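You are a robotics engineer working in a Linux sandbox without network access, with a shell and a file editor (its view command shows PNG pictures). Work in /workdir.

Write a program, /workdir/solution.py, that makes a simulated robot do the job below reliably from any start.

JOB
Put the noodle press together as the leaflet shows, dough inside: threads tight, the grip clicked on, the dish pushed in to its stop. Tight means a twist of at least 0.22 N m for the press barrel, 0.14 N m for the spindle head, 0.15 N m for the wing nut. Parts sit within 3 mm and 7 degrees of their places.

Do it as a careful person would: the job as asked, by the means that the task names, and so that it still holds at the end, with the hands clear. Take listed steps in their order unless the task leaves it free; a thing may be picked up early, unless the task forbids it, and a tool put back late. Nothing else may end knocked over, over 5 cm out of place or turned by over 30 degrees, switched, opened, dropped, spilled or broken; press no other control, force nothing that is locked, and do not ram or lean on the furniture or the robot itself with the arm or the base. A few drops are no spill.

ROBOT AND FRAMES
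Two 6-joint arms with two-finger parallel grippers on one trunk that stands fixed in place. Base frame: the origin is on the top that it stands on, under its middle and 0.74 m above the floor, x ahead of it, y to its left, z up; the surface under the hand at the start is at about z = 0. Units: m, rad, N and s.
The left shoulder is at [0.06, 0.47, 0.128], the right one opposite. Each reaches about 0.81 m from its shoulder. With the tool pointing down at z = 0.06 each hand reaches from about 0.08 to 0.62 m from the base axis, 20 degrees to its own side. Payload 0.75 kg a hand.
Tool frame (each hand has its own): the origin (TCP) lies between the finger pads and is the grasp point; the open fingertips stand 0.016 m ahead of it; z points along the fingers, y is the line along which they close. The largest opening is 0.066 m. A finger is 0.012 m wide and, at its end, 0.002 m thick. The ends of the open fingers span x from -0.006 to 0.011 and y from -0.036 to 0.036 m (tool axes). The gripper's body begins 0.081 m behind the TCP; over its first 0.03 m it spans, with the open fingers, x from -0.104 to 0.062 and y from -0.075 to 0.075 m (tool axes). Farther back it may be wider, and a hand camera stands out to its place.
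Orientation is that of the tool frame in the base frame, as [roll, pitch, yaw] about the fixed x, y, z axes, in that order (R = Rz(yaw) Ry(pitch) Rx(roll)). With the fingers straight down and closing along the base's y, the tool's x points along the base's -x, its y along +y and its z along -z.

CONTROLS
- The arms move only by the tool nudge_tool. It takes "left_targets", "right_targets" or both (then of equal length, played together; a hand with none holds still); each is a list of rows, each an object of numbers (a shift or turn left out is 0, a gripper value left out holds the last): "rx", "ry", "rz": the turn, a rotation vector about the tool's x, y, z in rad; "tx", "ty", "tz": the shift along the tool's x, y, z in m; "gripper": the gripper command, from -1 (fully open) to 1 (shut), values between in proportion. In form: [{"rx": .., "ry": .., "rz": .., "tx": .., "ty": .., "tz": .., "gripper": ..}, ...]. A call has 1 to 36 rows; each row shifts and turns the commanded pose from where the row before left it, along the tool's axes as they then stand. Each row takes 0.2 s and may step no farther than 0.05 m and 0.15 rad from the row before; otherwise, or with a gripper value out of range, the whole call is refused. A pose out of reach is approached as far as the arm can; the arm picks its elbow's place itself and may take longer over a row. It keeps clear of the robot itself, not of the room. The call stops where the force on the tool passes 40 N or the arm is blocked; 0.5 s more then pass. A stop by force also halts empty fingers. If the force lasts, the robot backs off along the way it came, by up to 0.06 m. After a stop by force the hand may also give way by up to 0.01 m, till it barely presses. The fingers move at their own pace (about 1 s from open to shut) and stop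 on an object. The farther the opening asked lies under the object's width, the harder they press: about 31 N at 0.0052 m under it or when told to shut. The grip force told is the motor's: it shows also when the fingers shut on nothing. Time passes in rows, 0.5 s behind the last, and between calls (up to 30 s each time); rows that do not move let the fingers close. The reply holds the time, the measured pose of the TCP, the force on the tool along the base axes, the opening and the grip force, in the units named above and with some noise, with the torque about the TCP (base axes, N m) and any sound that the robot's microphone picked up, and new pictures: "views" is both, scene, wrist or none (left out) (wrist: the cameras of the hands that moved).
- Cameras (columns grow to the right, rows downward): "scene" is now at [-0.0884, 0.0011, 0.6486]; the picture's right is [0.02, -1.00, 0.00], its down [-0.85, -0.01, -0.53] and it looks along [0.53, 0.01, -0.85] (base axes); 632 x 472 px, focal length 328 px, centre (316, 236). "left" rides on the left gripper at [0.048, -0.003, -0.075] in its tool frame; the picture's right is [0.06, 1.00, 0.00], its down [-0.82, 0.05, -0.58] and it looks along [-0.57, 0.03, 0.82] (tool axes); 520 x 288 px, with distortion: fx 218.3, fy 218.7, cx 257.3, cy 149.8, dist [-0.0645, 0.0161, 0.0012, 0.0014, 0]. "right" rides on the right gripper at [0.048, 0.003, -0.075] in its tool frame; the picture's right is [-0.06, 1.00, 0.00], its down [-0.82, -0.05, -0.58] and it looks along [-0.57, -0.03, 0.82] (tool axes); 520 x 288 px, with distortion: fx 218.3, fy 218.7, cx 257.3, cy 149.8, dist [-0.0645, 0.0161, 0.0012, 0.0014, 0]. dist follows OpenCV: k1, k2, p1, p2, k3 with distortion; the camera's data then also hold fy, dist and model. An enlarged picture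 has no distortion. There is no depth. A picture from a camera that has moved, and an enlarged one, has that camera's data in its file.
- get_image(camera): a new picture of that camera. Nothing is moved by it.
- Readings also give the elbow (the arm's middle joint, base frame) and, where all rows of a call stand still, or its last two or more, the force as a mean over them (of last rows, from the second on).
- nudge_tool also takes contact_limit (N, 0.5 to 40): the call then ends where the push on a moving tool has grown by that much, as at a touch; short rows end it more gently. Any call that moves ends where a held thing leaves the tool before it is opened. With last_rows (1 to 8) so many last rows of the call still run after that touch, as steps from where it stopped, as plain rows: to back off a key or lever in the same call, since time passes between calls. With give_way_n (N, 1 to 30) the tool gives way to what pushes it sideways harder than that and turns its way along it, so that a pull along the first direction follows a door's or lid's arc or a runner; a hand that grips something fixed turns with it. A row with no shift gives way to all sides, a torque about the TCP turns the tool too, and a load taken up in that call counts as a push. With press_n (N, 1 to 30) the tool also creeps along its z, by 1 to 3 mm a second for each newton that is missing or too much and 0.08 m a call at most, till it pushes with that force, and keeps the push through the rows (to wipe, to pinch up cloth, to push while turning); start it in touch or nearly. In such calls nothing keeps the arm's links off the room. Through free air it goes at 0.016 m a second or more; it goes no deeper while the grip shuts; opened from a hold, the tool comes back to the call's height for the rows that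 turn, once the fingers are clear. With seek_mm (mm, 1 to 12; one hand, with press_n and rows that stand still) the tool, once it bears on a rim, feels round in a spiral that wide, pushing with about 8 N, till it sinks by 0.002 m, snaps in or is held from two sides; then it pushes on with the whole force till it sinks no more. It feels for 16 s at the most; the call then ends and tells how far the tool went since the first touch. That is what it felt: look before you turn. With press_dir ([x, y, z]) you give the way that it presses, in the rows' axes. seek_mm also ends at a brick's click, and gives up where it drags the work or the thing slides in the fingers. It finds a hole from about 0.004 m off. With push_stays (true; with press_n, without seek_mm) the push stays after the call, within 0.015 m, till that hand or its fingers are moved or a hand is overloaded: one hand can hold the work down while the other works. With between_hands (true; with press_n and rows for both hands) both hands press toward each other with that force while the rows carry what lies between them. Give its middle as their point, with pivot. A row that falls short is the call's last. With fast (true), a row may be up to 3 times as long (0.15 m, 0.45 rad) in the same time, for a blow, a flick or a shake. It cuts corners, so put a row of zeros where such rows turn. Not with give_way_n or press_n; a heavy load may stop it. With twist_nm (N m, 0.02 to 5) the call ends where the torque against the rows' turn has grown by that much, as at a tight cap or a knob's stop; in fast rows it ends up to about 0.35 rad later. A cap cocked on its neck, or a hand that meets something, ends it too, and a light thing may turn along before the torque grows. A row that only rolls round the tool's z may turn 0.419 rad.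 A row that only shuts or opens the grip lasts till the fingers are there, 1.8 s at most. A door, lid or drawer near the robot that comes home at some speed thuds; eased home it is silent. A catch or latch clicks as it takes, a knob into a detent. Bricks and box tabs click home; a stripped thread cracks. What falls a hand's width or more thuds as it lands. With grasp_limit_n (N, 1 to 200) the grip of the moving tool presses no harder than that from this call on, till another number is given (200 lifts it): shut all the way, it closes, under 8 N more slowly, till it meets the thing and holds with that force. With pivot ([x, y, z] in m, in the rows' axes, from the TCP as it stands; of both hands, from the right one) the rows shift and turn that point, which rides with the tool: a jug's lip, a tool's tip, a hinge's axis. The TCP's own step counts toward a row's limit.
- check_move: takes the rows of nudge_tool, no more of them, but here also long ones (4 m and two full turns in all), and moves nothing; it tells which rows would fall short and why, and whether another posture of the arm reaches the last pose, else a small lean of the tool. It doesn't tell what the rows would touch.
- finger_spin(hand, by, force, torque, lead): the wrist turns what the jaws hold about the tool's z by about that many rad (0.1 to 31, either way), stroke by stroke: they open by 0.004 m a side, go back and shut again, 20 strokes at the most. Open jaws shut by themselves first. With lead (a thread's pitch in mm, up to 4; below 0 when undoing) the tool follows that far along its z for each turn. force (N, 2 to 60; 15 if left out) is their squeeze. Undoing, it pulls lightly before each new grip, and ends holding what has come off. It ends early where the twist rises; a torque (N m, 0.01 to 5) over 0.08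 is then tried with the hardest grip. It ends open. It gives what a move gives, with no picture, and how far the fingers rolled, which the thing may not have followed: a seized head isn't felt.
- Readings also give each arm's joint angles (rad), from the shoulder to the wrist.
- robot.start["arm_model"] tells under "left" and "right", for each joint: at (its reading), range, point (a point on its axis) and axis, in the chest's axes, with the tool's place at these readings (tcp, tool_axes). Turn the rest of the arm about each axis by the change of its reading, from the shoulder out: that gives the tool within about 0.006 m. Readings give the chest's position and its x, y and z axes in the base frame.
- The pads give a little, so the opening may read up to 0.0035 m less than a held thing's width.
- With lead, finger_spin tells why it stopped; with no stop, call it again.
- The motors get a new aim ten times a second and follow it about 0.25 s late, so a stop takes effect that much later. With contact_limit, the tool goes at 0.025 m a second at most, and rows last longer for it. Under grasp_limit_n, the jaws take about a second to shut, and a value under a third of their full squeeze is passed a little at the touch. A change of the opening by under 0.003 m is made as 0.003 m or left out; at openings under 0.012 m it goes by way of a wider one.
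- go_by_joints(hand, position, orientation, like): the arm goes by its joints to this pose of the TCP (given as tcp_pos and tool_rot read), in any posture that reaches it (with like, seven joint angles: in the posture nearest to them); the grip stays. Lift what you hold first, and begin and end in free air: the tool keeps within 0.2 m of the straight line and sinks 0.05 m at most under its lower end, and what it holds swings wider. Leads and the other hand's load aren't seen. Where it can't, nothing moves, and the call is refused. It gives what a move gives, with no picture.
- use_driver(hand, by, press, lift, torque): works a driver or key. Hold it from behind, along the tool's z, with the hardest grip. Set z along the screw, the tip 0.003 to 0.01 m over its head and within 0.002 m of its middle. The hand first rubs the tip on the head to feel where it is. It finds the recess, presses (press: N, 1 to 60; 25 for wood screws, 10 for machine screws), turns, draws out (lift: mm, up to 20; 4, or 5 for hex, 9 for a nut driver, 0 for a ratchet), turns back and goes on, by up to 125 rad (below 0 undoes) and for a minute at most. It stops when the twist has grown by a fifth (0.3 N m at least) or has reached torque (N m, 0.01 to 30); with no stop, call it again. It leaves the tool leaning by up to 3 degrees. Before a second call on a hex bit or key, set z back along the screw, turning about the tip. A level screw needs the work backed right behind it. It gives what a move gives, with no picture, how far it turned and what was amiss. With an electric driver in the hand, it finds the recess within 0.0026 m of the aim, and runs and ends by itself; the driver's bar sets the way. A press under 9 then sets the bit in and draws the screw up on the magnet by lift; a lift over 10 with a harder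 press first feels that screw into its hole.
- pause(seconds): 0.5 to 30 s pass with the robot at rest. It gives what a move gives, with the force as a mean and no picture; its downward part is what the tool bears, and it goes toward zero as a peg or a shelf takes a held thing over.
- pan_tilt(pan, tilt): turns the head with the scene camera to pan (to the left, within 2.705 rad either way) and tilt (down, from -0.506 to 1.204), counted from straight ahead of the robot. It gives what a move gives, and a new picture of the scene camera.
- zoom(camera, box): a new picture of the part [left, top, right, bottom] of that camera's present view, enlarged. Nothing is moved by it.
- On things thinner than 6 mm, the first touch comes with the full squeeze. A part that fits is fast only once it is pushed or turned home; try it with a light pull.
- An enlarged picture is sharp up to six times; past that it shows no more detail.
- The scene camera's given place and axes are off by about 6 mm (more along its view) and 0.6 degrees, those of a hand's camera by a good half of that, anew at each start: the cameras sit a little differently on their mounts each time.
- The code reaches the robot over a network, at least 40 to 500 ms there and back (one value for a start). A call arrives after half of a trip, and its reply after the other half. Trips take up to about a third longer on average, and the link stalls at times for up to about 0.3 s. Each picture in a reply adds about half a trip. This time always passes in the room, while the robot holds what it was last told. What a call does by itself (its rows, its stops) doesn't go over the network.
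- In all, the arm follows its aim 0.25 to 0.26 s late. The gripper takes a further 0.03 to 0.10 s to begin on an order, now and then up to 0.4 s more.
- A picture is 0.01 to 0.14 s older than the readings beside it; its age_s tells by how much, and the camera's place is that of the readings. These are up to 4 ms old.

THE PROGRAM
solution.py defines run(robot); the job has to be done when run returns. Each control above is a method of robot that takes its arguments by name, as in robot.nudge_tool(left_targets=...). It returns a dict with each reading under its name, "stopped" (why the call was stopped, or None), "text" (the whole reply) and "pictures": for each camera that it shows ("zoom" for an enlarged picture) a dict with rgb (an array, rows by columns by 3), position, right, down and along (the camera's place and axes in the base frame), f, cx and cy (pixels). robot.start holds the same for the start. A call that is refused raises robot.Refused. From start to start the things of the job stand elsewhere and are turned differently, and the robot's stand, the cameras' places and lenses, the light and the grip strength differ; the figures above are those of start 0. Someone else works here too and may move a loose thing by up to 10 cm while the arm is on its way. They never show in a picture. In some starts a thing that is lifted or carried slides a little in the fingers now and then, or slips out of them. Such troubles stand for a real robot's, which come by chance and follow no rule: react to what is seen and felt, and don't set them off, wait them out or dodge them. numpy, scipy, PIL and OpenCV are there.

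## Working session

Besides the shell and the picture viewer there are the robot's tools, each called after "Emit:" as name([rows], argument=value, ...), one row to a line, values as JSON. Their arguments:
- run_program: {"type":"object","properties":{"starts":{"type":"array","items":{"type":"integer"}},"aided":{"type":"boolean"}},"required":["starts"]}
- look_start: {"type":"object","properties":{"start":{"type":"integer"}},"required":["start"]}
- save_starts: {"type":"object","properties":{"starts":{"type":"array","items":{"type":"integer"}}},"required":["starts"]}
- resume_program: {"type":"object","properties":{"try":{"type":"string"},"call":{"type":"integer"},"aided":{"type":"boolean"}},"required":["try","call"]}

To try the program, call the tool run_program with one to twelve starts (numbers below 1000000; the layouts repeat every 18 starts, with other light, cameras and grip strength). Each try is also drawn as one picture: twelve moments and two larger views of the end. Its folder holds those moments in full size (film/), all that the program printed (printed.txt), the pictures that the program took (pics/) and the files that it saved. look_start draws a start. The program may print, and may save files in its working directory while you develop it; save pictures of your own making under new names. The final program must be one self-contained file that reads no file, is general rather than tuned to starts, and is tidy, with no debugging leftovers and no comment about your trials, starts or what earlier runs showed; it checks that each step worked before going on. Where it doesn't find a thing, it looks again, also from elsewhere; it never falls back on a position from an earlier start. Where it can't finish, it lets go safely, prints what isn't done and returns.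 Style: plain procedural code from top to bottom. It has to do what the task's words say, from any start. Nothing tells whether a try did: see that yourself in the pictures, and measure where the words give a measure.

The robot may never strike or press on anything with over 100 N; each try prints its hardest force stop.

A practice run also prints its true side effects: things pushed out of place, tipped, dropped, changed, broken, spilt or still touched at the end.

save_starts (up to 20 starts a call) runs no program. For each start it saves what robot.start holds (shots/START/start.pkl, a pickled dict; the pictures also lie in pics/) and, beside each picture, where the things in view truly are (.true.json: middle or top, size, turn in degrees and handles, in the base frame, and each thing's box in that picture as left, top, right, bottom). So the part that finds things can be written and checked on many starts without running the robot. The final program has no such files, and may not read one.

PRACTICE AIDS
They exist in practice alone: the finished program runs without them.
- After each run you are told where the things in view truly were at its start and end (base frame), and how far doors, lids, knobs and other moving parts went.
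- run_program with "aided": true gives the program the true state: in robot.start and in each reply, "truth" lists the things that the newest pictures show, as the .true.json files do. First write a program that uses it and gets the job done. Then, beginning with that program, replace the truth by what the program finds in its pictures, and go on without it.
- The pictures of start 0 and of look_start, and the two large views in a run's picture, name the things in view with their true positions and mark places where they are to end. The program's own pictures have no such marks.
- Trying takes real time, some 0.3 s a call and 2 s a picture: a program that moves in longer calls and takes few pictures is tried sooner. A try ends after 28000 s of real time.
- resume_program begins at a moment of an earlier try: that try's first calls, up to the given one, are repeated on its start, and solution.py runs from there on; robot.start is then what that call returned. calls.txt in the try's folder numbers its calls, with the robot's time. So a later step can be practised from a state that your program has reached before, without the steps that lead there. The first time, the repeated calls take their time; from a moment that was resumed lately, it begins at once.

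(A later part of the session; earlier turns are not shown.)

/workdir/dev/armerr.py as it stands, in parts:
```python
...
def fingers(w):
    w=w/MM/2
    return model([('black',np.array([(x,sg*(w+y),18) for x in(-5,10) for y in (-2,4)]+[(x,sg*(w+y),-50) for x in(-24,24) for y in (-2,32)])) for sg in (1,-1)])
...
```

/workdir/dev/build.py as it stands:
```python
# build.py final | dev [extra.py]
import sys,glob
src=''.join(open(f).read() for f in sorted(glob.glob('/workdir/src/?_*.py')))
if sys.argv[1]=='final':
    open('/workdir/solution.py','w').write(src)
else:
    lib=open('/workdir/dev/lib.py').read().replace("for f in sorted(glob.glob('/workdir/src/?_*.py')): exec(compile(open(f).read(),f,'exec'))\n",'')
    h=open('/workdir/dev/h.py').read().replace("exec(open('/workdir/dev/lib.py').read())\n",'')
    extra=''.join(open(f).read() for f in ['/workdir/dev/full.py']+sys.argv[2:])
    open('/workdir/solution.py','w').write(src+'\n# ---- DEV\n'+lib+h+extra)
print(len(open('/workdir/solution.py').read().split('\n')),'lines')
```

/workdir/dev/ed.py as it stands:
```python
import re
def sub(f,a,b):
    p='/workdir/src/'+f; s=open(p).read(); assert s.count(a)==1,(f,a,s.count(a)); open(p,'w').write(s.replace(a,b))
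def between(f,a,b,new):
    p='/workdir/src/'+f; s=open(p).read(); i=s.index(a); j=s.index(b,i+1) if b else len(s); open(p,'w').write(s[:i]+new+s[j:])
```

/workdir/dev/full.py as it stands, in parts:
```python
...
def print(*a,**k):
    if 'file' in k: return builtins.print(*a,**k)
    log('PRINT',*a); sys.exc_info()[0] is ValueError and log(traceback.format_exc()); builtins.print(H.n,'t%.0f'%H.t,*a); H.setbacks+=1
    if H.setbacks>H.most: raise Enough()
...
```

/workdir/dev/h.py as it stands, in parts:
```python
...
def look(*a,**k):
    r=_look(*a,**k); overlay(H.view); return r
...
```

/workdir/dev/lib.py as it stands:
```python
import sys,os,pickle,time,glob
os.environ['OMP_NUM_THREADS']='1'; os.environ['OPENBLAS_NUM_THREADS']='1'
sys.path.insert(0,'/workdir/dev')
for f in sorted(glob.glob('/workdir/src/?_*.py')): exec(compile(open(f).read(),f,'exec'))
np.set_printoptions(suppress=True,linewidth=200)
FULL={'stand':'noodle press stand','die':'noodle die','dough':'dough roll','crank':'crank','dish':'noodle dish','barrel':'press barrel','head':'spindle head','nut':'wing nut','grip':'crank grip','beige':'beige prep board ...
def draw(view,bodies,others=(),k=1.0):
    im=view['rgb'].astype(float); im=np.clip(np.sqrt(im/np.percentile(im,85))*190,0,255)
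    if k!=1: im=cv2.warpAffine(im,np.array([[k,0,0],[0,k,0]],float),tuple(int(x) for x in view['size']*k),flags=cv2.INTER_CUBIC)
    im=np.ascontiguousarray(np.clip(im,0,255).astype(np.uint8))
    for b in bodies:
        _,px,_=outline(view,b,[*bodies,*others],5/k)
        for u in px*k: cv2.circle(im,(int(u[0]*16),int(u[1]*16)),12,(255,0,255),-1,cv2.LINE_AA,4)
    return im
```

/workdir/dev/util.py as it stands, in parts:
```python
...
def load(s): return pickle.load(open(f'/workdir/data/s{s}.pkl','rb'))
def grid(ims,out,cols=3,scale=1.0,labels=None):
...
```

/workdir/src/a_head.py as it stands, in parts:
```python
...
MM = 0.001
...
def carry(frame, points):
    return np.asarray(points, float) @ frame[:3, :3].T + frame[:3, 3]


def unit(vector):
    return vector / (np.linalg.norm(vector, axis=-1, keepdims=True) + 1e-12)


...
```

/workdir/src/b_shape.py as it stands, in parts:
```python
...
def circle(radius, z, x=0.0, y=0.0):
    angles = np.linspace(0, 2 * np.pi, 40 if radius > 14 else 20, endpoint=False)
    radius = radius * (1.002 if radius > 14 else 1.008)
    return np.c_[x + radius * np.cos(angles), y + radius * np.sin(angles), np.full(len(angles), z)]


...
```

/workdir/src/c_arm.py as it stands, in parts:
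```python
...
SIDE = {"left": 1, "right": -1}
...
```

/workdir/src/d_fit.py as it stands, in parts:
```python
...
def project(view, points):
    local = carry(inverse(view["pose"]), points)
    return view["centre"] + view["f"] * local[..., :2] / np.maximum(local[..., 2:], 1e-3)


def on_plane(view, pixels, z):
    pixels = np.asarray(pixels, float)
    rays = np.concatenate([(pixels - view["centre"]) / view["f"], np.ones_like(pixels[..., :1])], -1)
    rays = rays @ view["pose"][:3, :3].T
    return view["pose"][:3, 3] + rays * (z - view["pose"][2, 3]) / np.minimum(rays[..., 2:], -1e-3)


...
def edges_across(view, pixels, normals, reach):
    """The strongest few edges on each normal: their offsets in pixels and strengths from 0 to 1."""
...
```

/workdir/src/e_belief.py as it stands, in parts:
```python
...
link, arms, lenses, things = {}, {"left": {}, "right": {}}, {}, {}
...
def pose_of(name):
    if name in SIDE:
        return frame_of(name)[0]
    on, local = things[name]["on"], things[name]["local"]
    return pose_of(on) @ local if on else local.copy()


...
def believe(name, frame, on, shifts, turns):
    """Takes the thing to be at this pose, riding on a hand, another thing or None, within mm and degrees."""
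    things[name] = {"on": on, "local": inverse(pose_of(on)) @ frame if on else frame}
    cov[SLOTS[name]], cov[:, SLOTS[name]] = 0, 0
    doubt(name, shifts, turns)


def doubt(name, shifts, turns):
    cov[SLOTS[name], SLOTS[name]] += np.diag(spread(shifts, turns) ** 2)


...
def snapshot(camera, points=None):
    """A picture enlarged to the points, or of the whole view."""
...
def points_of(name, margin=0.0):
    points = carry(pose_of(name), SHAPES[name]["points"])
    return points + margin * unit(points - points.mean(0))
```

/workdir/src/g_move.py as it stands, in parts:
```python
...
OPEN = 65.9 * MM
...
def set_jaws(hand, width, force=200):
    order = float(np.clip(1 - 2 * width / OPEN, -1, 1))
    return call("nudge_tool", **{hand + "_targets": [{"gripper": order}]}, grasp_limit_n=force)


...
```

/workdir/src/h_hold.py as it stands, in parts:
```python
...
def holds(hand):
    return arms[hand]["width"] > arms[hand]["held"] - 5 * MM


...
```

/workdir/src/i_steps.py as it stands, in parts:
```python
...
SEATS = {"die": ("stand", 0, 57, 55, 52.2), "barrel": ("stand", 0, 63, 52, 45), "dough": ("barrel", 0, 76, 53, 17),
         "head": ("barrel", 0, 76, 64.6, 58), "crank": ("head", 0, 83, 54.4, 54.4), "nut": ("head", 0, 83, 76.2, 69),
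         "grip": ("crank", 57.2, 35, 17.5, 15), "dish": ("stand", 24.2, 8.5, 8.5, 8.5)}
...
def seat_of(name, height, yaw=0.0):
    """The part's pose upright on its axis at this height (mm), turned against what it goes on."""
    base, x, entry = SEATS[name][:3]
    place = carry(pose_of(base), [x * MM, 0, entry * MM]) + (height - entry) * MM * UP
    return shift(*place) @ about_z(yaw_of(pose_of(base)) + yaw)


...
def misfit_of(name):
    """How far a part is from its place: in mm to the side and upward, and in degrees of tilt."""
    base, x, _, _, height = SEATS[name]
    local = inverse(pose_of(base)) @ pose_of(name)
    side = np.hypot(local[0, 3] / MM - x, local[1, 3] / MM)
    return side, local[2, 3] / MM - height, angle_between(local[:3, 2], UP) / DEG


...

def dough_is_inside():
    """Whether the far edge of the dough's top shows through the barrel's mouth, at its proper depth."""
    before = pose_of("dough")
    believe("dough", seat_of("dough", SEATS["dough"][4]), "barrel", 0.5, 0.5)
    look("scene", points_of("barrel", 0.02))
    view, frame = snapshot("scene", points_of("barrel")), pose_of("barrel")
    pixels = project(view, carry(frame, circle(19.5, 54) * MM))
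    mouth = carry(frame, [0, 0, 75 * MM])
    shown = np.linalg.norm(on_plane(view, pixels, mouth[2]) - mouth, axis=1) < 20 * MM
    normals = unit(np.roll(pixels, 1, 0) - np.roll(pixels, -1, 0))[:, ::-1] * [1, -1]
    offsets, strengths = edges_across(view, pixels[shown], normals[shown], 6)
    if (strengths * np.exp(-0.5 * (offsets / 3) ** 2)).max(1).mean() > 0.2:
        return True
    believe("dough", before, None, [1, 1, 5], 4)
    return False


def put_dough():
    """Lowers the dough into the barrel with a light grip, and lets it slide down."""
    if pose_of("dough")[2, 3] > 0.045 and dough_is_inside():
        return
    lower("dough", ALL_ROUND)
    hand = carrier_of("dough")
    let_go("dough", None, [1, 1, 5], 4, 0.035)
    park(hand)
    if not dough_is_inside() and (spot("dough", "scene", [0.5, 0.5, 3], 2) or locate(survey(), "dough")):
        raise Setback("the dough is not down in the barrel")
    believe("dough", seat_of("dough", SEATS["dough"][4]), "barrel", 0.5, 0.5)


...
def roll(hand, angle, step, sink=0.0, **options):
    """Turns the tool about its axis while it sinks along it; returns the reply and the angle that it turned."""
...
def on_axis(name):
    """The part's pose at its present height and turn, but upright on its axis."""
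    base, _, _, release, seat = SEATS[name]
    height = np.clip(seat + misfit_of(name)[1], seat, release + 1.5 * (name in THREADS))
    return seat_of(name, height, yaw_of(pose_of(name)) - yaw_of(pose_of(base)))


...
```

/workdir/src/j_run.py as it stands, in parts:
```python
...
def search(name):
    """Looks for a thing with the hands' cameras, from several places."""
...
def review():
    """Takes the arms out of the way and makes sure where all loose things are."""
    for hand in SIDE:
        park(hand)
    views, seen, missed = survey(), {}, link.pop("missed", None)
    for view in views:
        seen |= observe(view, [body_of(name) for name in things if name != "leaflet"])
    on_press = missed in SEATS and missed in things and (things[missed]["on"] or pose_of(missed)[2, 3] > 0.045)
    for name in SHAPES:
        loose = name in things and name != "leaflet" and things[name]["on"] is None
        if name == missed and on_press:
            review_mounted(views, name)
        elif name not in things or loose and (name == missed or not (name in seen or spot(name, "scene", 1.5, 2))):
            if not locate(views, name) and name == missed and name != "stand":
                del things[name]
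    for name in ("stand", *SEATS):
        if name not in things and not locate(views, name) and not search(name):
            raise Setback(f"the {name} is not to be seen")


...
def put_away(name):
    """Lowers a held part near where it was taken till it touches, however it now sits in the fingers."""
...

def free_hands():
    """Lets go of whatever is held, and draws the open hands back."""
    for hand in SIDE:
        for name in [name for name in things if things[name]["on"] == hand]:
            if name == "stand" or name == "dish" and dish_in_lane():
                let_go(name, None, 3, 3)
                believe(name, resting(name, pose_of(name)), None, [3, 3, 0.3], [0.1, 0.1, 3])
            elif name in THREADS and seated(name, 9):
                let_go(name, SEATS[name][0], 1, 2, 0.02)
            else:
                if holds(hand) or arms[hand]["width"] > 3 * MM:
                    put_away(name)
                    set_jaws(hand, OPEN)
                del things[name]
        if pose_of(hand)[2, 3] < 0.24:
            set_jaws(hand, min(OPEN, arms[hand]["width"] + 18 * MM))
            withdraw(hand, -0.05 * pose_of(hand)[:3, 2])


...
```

```bash
cd /workdir; cat > /tmp/e3.py <<'EOF'
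exec(open('/workdir/dev/ed.py').read())
between('i_steps.py','def dough_is_inside():','def put_dough():','''def dough_is_inside():
    """Whether the far edge of the dough's top shows through the barrel's mouth, at its proper depth."""
    before = things.get("dough")
    believe("dough", seat_of("dough", SEATS["dough"][4]), "barrel", 0.5, 0.5)
    look("scene", points_of("barrel", 0.02))
    view, frame = snapshot("scene", points_of("barrel")), pose_of("barrel")
    pixels = project(view, carry(frame, circle(19.5, 54) * MM))
    mouth = carry(frame, [0, 0, 75 * MM])
    shown = np.linalg.norm(on_plane(view, pixels, mouth[2]) - mouth, axis=1) < 20 * MM
    normals = unit(np.roll(pixels, 1, 0) - np.roll(pixels, -1, 0))[:, ::-1] * [1, -1]
    offsets, strengths = edges_across(view, pixels[shown], normals[shown], 6)
    if (strengths * np.exp(-0.5 * (offsets / 3) ** 2)).max(1).mean() > 0.2:
        return True
    del things["dough"]
    if before:
        things["dough"] = before
        doubt("dough", [1, 1, 5], 4)
    return False


''')
sub('j_run.py','''    on_press = missed in SEATS''','''    if missed == "dough" and things["barrel"]["on"] == "stand" and dough_is_inside():
        missed = None
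    on_press = missed in SEATS''')
sub('j_run.py','''            else:
                if holds(hand) or arms[hand]["width"] > 3 * MM:
                    put_away(name)
                    set_jaws(hand, OPEN)
                del things[name]
''','''            elif not holds(hand) and over_its_seat(name):
                believe(name, on_axis(name), SEATS[name][0], 1, 2)
                link["missed"] = name
            else:
                if holds(hand) or arms[hand]["width"] > 3 * MM:
                    put_away(name)
                    set_jaws(hand, OPEN)
                del things[name]
                link["missed"] = name
''')
sub('j_run.py','''def free_hands():''','''def over_its_seat(name):
    """Whether the part may have dropped into its place as it left the fingers."""
    return name != "dish" and things[SEATS[name][0]]["on"] not in SIDE and misfit_of(name)[0] < 12


def free_hands():''')
EOF
python /tmp/e3.py; python dev/build.py dev
```

```text
2420 lines
```

Emit:
run_program(starts=[58,59,66,71])

```text
start 58: the program ran to its end; ended at 1117 s after 662 calls; force stops 0; side effects: none; picture: runs/048_start58/film.png
truly, at the start (base frame, m): noodle press stand middle [0.304, -0.152, 0.028], turned -58.0 degrees; noodle die middle [0.099, 0.022, 0.005], turned -39.0 degrees; dough roll middle [0.122, 0.283, 0.019], turned -143.0 degrees; crank middle [0.2, -0.385, 0.033], turned 26.0 degrees; noodle dish middle [0.256, -0.528, 0.018], turned 151.0 degrees; press barrel middle [0.324, 0.222, 0.036], turned -156.0 degrees; spindle head middle [0.37, 0.142, 0.037], turned 73.0 degrees; wing nut middle [0.355, -0.288, 0.016], turned 154.0 degrees; crank grip middle [0.417, -0.457, 0.011], turned -9.0 degrees; blue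 prep board middle [0.278, -0.424, 0.008], turned -82.0 degrees; beige prep board middle [0.311, 0.17, 0.004], turned -92.0 degrees; noodle press leaflet middle [0.55, -0.092, 0.133], turned -89.0 degrees
truly, at the end (base frame, m): noodle press stand middle [0.227, -0.082, 0.028], turned -59.0 degrees; crank middle [0.264, -0.092, 0.174], turned -51.0 degrees; noodle dish middle [0.225, -0.082, 0.018], turned -59.0 degrees; press barrel middle [0.246, -0.071, 0.082], turned 84.0 degrees; spindle head middle [0.246, -0.071, 0.143], turned 40.0 degrees; wing nut middle [0.246, -0.071, 0.182], turned 70.0 degrees; crank grip middle [0.282, -0.115, 0.189], turned -25.0 degrees; napkin middle [0.294, 0.453, 0.019], its own corners [[0.289, 0.467, 0.001], [0.229, 0.382, 0.001], [0.384, 0.416, 0.001], [0.348, 0.58, -0.017]], 23% lying open; blue prep board middle [0.285, -0.426, 0.008], turned -83.0 degrees; beige prep board middle [0.311, 0.17, 0.004], turned -92.0 degrees
67 t139 the die: stopped in row 7 (left hand): the held thing left the tool; the commanded pose is now the measured one
192 t354 the dough: the dough is not where it was
662 t1116 The noodle press is put together.

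start 59: the program ran to its end; ended at 1095 s after 621 calls; force stops 0; side effects: none; picture: runs/048_start59/film.png
truly, at the start (base frame, m): noodle press stand middle [0.427, -0.063, 0.028], turned 66.0 degrees; noodle die middle [0.61, 0.185, 0.005], turned 82.0 degrees; dough roll middle [0.276, 0.34, 0.027], turned 58.0 degrees; crank middle [0.508, -0.282, 0.01], turned -91.0 degrees; noodle dish middle [0.281, -0.381, 0.018], turned 63.0 degrees; press barrel middle [0.382, 0.164, 0.036], turned 10.0 degrees; spindle head middle [0.369, 0.248, 0.037], turned -11.0 degrees; wing nut middle [0.452, -0.431, 0.016], turned -103.0 degrees; crank grip middle [0.393, -0.212, 0.019], turned 68.0 degrees; beige prep board middle [0.349, 0.215, 0.004], turned -93.0 degrees; blue prep board middle [0.365, -0.311, 0.008], turned -90.0 degrees; noodle press leaflet middle [0.643, -0.075, 0.133], turned -90.0 degrees
truly, at the end (base frame, m): noodle press stand middle [0.226, -0.019, 0.028], turned 67.0 degrees; noodle die middle [0.206, -0.011, 0.057], turned -1.0 degrees; dough roll middle [0.206, -0.009, 0.081], turned 26.0 degrees; crank middle [0.197, -0.037, 0.174], turned -109.0 degrees; noodle dish middle [0.228, -0.019, 0.018], turned -113.0 degrees; press barrel middle [0.206, -0.011, 0.082], turned 121.0 degrees; spindle head middle [0.206, -0.011, 0.143], turned 71.0 degrees; wing nut middle [0.206, -0.011, 0.182], turned -143.0 degrees; crank grip middle [0.187, -0.064, 0.189], turned -22.0 degrees; napkin middle [0.394, 0.503, 0.019], its own corners [[0.389, 0.517, 0.001], [0.329, 0.432, 0.001], [0.484, 0.466, 0.001], [0.448, 0.63, -0.017]], 23% lying open; blue prep board middle [0.363, -0.313, 0.008], turned -90.0 degrees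; beige prep board middle [0.349, 0.215, 0.004], turned -93.0 degrees
457 t855 the wing nut: the nut is not between the fingers
576 t1025 the dish: stopped in row 6 (right hand): the held thing left the tool; the commanded pose is now the measured one
621 t1094 The noodle press is put together.

start 66: the program ran to its end; ended at 1069 s after 590 calls; force stops 0; side effects: none; picture: runs/048_start66/film.png
truly, at the start (base frame, m): noodle press stand middle [0.436, -0.124, 0.028], turned 82.0 degrees; noodle die middle [0.166, 0.34, 0.005], turned -160.0 degrees; dough roll middle [0.267, 0.147, 0.027], turned 148.0 degrees; crank middle [0.291, -0.071, 0.017], turned 110.0 degrees; noodle dish middle [0.42, -0.483, 0.018], turned 102.0 degrees; press barrel middle [0.371, 0.271, 0.036], turned 87.0 degrees; spindle head middle [0.403, 0.194, 0.049], turned 97.0 degrees; wing nut middle [0.352, -0.286, 0.016], turned 33.0 degrees; crank grip middle [0.533, -0.273, 0.011], turned -124.0 degrees; beige prep board middle [0.349, 0.233, 0.004], turned -83.0 degrees; noodle press leaflet middle [0.65, -0.052, 0.133], turned -91.0 degrees; blue prep board middle [0.381, -0.381, 0.008], turned -83.0 degrees
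truly, at the end (base frame, m): noodle press stand middle [0.245, -0.015, 0.028], turned 83.0 degrees; crank middle [0.202, 0.005, 0.174], turned 140.0 degrees; noodle dish middle [0.246, -0.016, 0.018], turned -97.0 degrees; press barrel middle [0.223, -0.012, 0.082], turned 18.0 degrees; spindle head middle [0.223, -0.012, 0.143], turned -129.0 degrees; wing nut middle [0.223, -0.012, 0.183], turned 164.0 degrees; crank grip middle [0.179, 0.024, 0.189], turned -87.0 degrees; napkin middle [0.393, 0.503, 0.019], its own corners [[0.388, 0.517, 0.001], [0.329, 0.432, 0.001], [0.484, 0.466, 0.001], [0.448, 0.63, -0.017]], 23% lying open; blue prep board middle [0.384, -0.379, 0.008], turned -84.0 degrees; beige prep board middle [0.349, 0.233, 0.004], turned -83.0 degrees
79 t150 the die: the die is not where it was
196 t370 the dough: stopped in row 6 (left hand): the held thing left the tool; the commanded pose is now the measured one
590 t1068 The noodle press is put together.

start 71: the program ran to its end; ended at 1092 s after 555 calls; force stops 0; side effects: none; picture: runs/048_start71/film.png
truly, at the start (base frame, m): noodle press stand middle [0.384, 0.048, 0.028], turned 88.0 degrees; noodle die middle [0.287, 0.235, 0.013], turned -23.0 degrees; dough roll middle [0.109, 0.225, 0.019], turned 5.0 degrees; crank middle [0.206, -0.205, 0.025], turned -133.0 degrees; noodle dish middle [0.228, -0.36, 0.018], turned -156.0 degrees; press barrel middle [0.335, 0.406, 0.036], turned 124.0 degrees; spindle head middle [0.407, 0.312, 0.049], turned 91.0 degrees; wing nut middle [0.219, 0.01, 0.009], turned 112.0 degrees; crank grip middle [0.364, -0.378, 0.019], turned -44.0 degrees; blue prep board middle [0.304, -0.253, 0.008], turned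 -110.0 degrees; noodle press leaflet middle [0.591, 0.097, 0.133], turned -89.0 degrees; beige prep board middle [0.356, 0.356, 0.004], turned -89.0 degrees
truly, at the end (base frame, m): noodle press stand middle [0.226, 0.008, 0.028], turned 89.0 degrees; noodle die middle [0.205, 0.009, 0.057], turned 177.0 degrees; crank middle [0.185, 0.029, 0.174], turned 132.0 degrees; noodle dish middle [0.228, 0.01, 0.018], turned 88.0 degrees; press barrel middle [0.204, 0.009, 0.082], turned -26.0 degrees; spindle head middle [0.204, 0.009, 0.143], turned 42.0 degrees; wing nut middle [0.204, 0.009, 0.183], turned -55.0 degrees; crank grip middle [0.166, 0.051, 0.189], turned -40.0 degrees; napkin middle [0.343, 0.653, 0.019], its own corners [[0.338, 0.667, 0.001], [0.279, 0.582, 0.001], [0.434, 0.616, 0.001], [0.398, 0.78, -0.017]], 23% lying open; beige prep board middle [0.356, 0.356, 0.004], turned -89.0 degrees; blue prep board middle [0.304, -0.253, 0.008], turned -110.0 degrees
555 t1091 The noodle press is put together.
```

```bash
cd /workdir; cat > /tmp/seq.py <<'EOF'
import sys,glob,json
run=sys.argv[1]; a,b=int(sys.argv[2]),int(sys.argv[3])
calls=[l.split() for l in open(f'/workdir/runs/{run}/calls.txt')]
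Z=sorted(glob.glob(f'/workdir/runs/{run}/pics/*_zoom.json'),key=lambda f:int(f.split('/')[-1].split('_')[0])); k=0; out=[]
for c in calls:
    n=int(c[0])
    if c[3]=='zoom':
        j=json.load(open(Z[k])); k+=1; p=j['position']
        if a<=n<=b: out.append('%d:%s'%(n,'S' if p[2]>0.6 else '(%.0f,%.0f,%.0f)'%(p[0]*100,p[1]*100,p[2]*100)))
    elif a<=n<=b: out.append('.')
print(' '.join(out).replace(' .','.'))
if len(sys.argv)>4:
    sys.path.insert(0,'/workdir/dev'); from util import grid; from PIL import Image; import numpy as np
    N=[int(x) for x in sys.argv[4].split(',')]; idx={}; k=0
    for c in calls:
        if c[3]=='zoom': idx[int(c[0])]=Z[k][:-5]+'.png'; k+=1
    grid([np.array(Image.open(idx[n]).convert('RGB').resize((520,int(520*Image.open(idx[n]).size[1]/Image.open(idx[n]).size[0]))))[:330] if False else np.array(Image.open(idx[n]).convert('RGB')) for n in N],'/tmp/a.png',3,float(sys.argv[5]) if len(sys.argv)>5 else 0.8,labels=[str(n) for n in N])
EOF
python /tmp/seq.py 047_start58 290 440
```

```text
. 291:(23,-12,23) 292:(23,-12,23). 294:(21,-11,23) 295:(21,-11,23).. 298:(21,-40,17). 300:(19,-40,14)........ 309:S 310:S... 314:(23,-12,22) 315:(23,-12,22). 317:(24,-12,22) 318:(24,-12,22).. 321:(21,-40,17). 323:(19,-40,14)...... 330:S 331:S... 335:(23,-12,23) 336:(23,-12,23). 338:(22,-11,22) 339:(22,-11,22).. 342:(21,-40,17). 344:(20,-40,14)........ 353:S 354:S... 358:(23,-11,22) 359:(23,-11,22). 361:(24,-12,22) 362:(24,-12,22).. 365:(21,-40,17). 367:(19,-41,14)....... 375:(18,-40,14). 377:(26,-7,30)... 381:(26,-7,30)... 385:(26,-7,30)...... 392:(26,-8,27)... 396:(27,-9,30). 398:S 399:S 400:S... 404:(31,-25,17). 406:(31,-27,13)....... 414:(34,-30,14). 416:(15,-8,19).. 419:(16,-8,19). 421:(16,-8,19)... 425:(15,-8,17)... 429:(12,-8,18)... 433:(25,-12,30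). 435:(25,-12,28).....
```

```bash
cd /workdir; python /tmp/seq.py 047_start58 255 292; python /tmp/seq.py 047_start58 0 0 298,300,323,344,367,375 0.8
```

```text
..... 260:(27,-12,20).. 263:S 264:S... 268:(23,-12,22) 269:(23,-12,22). 271:(22,-11,22) 272:(22,-11,22).. 275:(20,-37,18). 277:(18,-38,14)....... 285:S 286:S 287:S... 291:(23,-12,23) 292:(23,-12,23)
```

View /tmp/a.png

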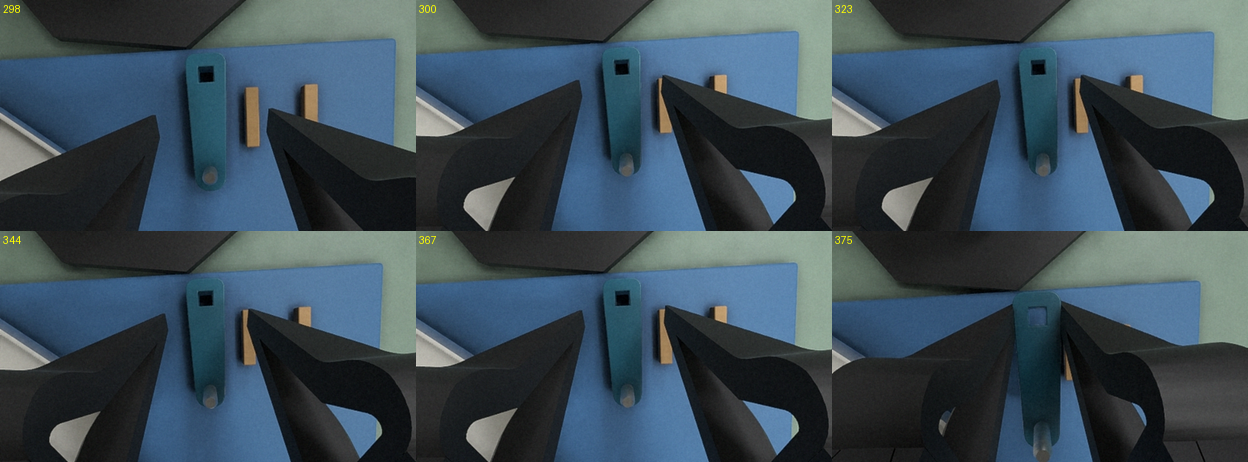

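```bash
cd /workdir; python - <<'EOF'
import re,glob,numpy as np
F=[]
for f in glob.glob('/workdir/runs/04[3458]_*/log.txt'):
    for l in open(f):
        m=re.match(r'(\d+) t\d+ +([LR]) nudge ([3-7])  \[(\S+) (\S+) (\S+)\].* F \[(\S+) (\S+) (\S+)\]',l)
        if m: F.append([float(x) for x in m.groups()[3:]])
F=np.array(F); n=np.linalg.norm(F[:,3:],axis=1)
print(len(F),'Fz pct',np.percentile(F[:,5],[50,90,99,99.7,100]).round(1),'|F|',np.percentile(n,[50,90,99,99.7,100]).round(1))
print(F[F[:,5]>14][:,[2,3,4,5]].round(0).tolist()[:40]); print(F[n>24][:,[2,3,4,5]].round(0).tolist()[:20])
EOF
python /tmp/seq.py 047_start71 540 662; python /tmp/seq.py 047_start66 170 480 | cut -c1-2600
```

```text
7759 Fz pct [ 0.9  4.9 12.1 17.  33.6] |F| [ 7.6 16.8 21.1 22.3 34.6]
[[16.0, 6.0, -1.0, 17.0], [27.0, -3.0, -0.0, 19.0], [27.0, -5.0, -1.0, 20.0], [17.0, -4.0, 10.0, 21.0], [186.0, 0.0, -5.0, 16.0], [185.0, -1.0, -7.0, 16.0], [183.0, -1.0, -10.0, 17.0], [24.0, 6.0, 6.0, 16.0], [28.0, 0.0, -1.0, 14.0], [38.0, 4.0, 4.0, 18.0], [38.0, 3.0, 1.0, 21.0], [38.0, 8.0, 6.0, 28.0], [38.0, 7.0, 4.0, 34.0], [24.0, -3.0, -2.0, 15.0], [24.0, -6.0, -11.0, 18.0], [24.0, -2.0, 1.0, 21.0], [24.0, -7.0, -12.0, 18.0], [36.0, 7.0, 1.0, 16.0], [36.0, 11.0, 3.0, 19.0], [37.0, 10.0, 3.0, 22.0], [36.0, 10.0, 1.0, 28.0], [18.0, 0.0, 0.0, 14.0], [18.0, -2.0, 4.0, 15.0], [24.0, -2.0, 3.0, 18.0], [17.0, -5.0, 5.0, 21.0], [17.0, 1.0, -2.0, 16.0], [26.0, 2.0, -3.0, 15.0], [19.0, -2.0, -2.0, 16.0], [26.0, -1.0, -6.0, 18.0], [30.0, 4.0, 1.0, 16.0], [30.0, 2.0, -1.0, 15.0], [30.0, -0.0, -5.0, 15.0], [30.0, 3.0, 0.0, 18.0], [30.0, 1.0, -4.0, 16.0], [19.0, -6.0, -5.0, 16.0], [33.0, -0.0, -2.0, 15.0], [26.0, 1.0, -6.0, 19.0], [17.0, -1.0, 0.0, 17.0], [17.0, 3.0, 2.0, 21.0], [209.0, 2.0, -1.0, 15.0]]
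[[38.0, 8.0, 6.0, 28.0], [38.0, 7.0, 4.0, 34.0], [37.0, 10.0, 3.0, 22.0], [36.0, 10.0, 1.0, 28.0], [209.0, -12.0, -20.0, -7.0], [25.0, -8.0, -13.0, 21.0], [30.0, 15.0, 22.0, -2.0]]
... 543:(29,-4,31)......... 553:S 554:S 555:S.. 558:(31,-41,17). 560:(31,-41,13)..... 566:(30,-41,14)........ 575:S 576:S 577:S... 581:(33,-25,17). 583:(32,-26,13).... 588:(32,-26,14)........ 597:S 598:S 599:S 600:S.. 603:(33,-29,17). 605:(32,-29,13)..... 611:(32,-30,14). 613:(12,12,11)....... 621:(12,11,16)..... 627:(24,23,14). 629:(23,22,11)... 633:(23,22,12). 635:(44,10,13)... 639:(43,10,10)... 643:(43,10,9)....... 651:(36,8,9) 652:S..... 658:(36,9,13). 660:S 661:S 662:S
........... 181:(26,-7,17).. 184:S 185:S... 189:(26,14,20). 191:(26,13,16).... 196:(26,12,17).. 199:(25,-3,26)... 203:(24,-3,26).. 206:(24,-3,25)......... 216:(24,-3,23) 217:(24,-3,23).. 220:(24,-4,24) 221:(24,-4,24) 222:(24,-4,24)......... 232:S 233:S 234:S... 238:(28,15,20). 240:(28,13,17)... 244:(28,13,17).. 247:(25,-3,26)... 251:(24,-3,25). 253:(24,-3,25)...... 260:(24,-3,22) 261:(24,-3,22).. 264:(27,-4,23) 265:S. 267:(27,-4,23)..... 273:(27,-4,21). 275:(28,-4,23) 276:S. 278:(28,-4,22)..... 284:(28,-3,20)... 288:(28,-4,23) 289:S.. 292:(29,-4,22)......... 302:(29,-4,20).. 305:(29,-3,22) 306:S... 310:(29,-3,22)....... 318:(29,-3,20)... 322:(29,-4,22) 323:S... 327:(29,-5,22)...... 334:(29,-4,20)......... 344:S 345:S 346:S.. 349:(27,14,20). 351:(27,13,16)... 355:(26,13,16).. 358:(25,-4,26)... 362:(24,-4,25)... 366:(24,-3,25)........ 375:(24,-3,23) 376:(24,-3,23). 378:(27,-5,24) 379:S... 383:(27,-5,23)...... 390:(28,-4,22)... 394:(29,-5,23) 395:S. 397:(29,-5,22)...... 404:(29,-5,21)... 408:(29,-6,22) 409:S... 413:(29,-6,22)...... 420:(29,-6,20)... 424:(29,-5,22) 425:S... 429:(29,-5,22)......... 439:(30,-5,20).. 442:(29,-6,22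) 443:S.. 446:(28,-6,22)......... 456:(28,-6,21)......... 466:S 467:S 468:S... 472:(28,14,20). 474:(29,13,16)..... 480:(30,13,17)
```

```bash
cd /workdir; python /tmp/seq.py 047_start66 0 0 206,216,220,253,260,264,265,273,284,302,375,379 0.8; cp /tmp/a.png /tmp/a66.png; python /tmp/seq.py 047_start71 0 0 560,566,583,588,605,611 0.8
```

```text
(no output)
```

View /tmp/a66.png

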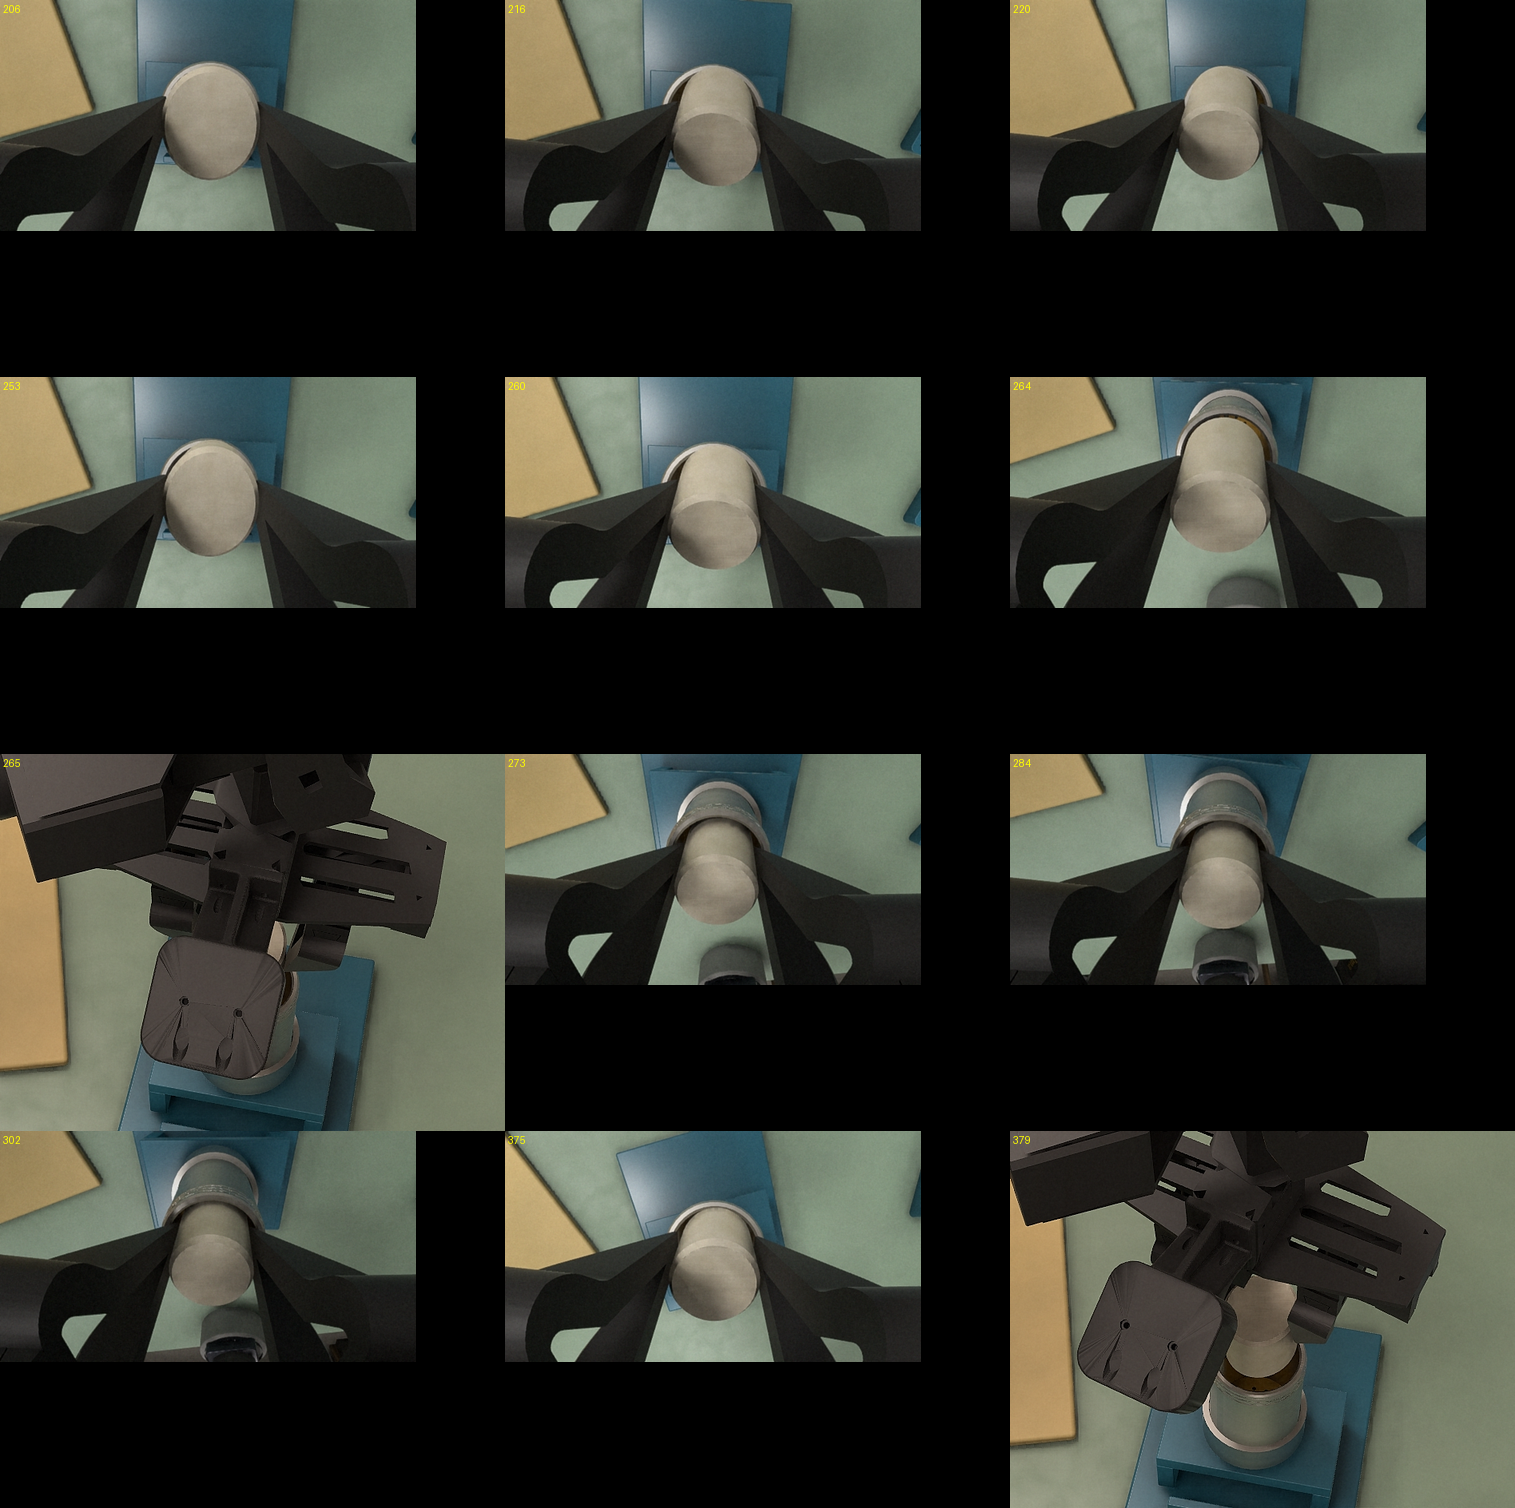

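View /tmp/a.png

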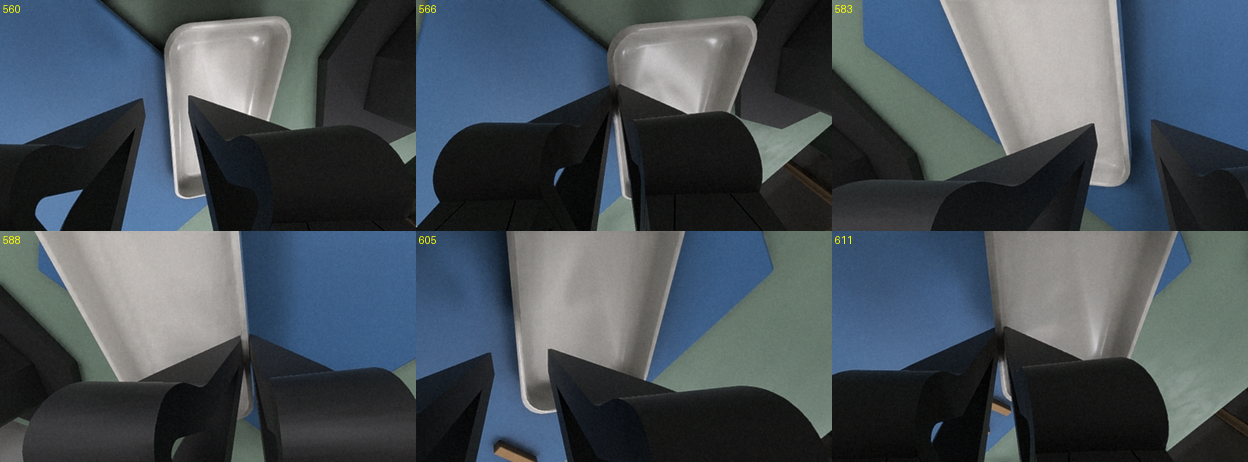

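```bash
cd /workdir; python - <<'EOF'
import re,glob,collections
C=collections.defaultdict(list)
for f in sorted(glob.glob('/workdir/runs/04[23458]_*/log.txt')):
    cur=None
    for l in open(f):
        m=re.search(r'DO lower (\w+)',l)
        if m: cur=[m.group(1),set(),f[14:25],int(l.split()[0])]; continue
        if cur and ('release_on' in l or 'PRINT' in l or 'STEP' in l or 'DOUGH' in l or (cur[0]=='dough' and re.search(r'nudge 1 .*w[56]\d\.\d/0',l) and len(cur)>4)):
            C[cur[0]].append((len(cur[1]),cur[2],cur[3],'PRINT' in l)); cur=None; continue
        if cur and 'DO take' in l: cur.append(1) if False else None
        if cur and 'see scene' in l: cur[1].add(l.split()[0])
for k,v in C.items(): print(k,len(v),collections.Counter(x[0] for x in v),[x[1:3] for x in v if x[0]>1][:8])
EOF
```

```text
die 45 Counter({0: 45}) []
barrel 43 Counter({0: 25, 2: 17, 5: 1}) [('042_start22', 85), ('042_start33', 139), ('043_start25', 91), ('043_start29', 85), ('044_start32', 101), ('044_start35', 109), ('044_start37', 111), ('044_start41', 83)]
dough 42 Counter({1: 39, 0: 2, 4: 1}) [('042_start22', 188)]
head 42 Counter({0: 38, 1: 4}) []
crank 44 Counter({0: 41, 1: 1, 2: 1, 3: 1}) [('043_start34', 294), ('045_start40', 301)]
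nut 46 Counter({0: 42, 1: 4}) []
grip 41 Counter({0: 38, 1: 2, 2: 1}) [('044_start46', 465)]
```

```bash
cd /workdir; ls; wc -l src/*; cat dev/build.py; cat dev/ed.py
```

```text
data
dev
old
pics
runs
shots
solution.py
src
start0
    85 src/a_head.py
   116 src/b_shape.py
    44 src/c_arm.py
   186 src/d_fit.py
   252 src/e_belief.py
   211 src/f_find.py
   242 src/g_move.py
   355 src/h_hold.py
   639 src/i_steps.py
   175 src/j_run.py
  2305 total
# build.py final | dev [extra.py]
import sys,glob
src=''.join(open(f).read() for f in sorted(glob.glob('/workdir/src/?_*.py')))
if sys.argv[1]=='final':
    open('/workdir/solution.py','w').write(src)
else:
    lib=open('/workdir/dev/lib.py').read().replace("for f in sorted(glob.glob('/workdir/src/?_*.py')): exec(compile(open(f).read(),f,'exec'))\n",'')
    h=open('/workdir/dev/h.py').read().replace("exec(open('/workdir/dev/lib.py').read())\n",'')
    extra=''.join(open(f).read() for f in ['/workdir/dev/full.py']+sys.argv[2:])
    open('/workdir/solution.py','w').write(src+'\n# ---- DEV\n'+lib+h+extra)
print(len(open('/workdir/solution.py').read().split('\n')),'lines')
import re
def sub(f,a,b):
    p='/workdir/src/'+f; s=open(p).read(); assert s.count(a)==1,(f,a,s.count(a)); open(p,'w').write(s.replace(a,b))
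def between(f,a,b,new):
    p='/workdir/src/'+f; s=open(p).read(); i=s.index(a); j=s.index(b,i+1) if b else len(s); open(p,'w').write(s[:i]+new+s[j:])
```

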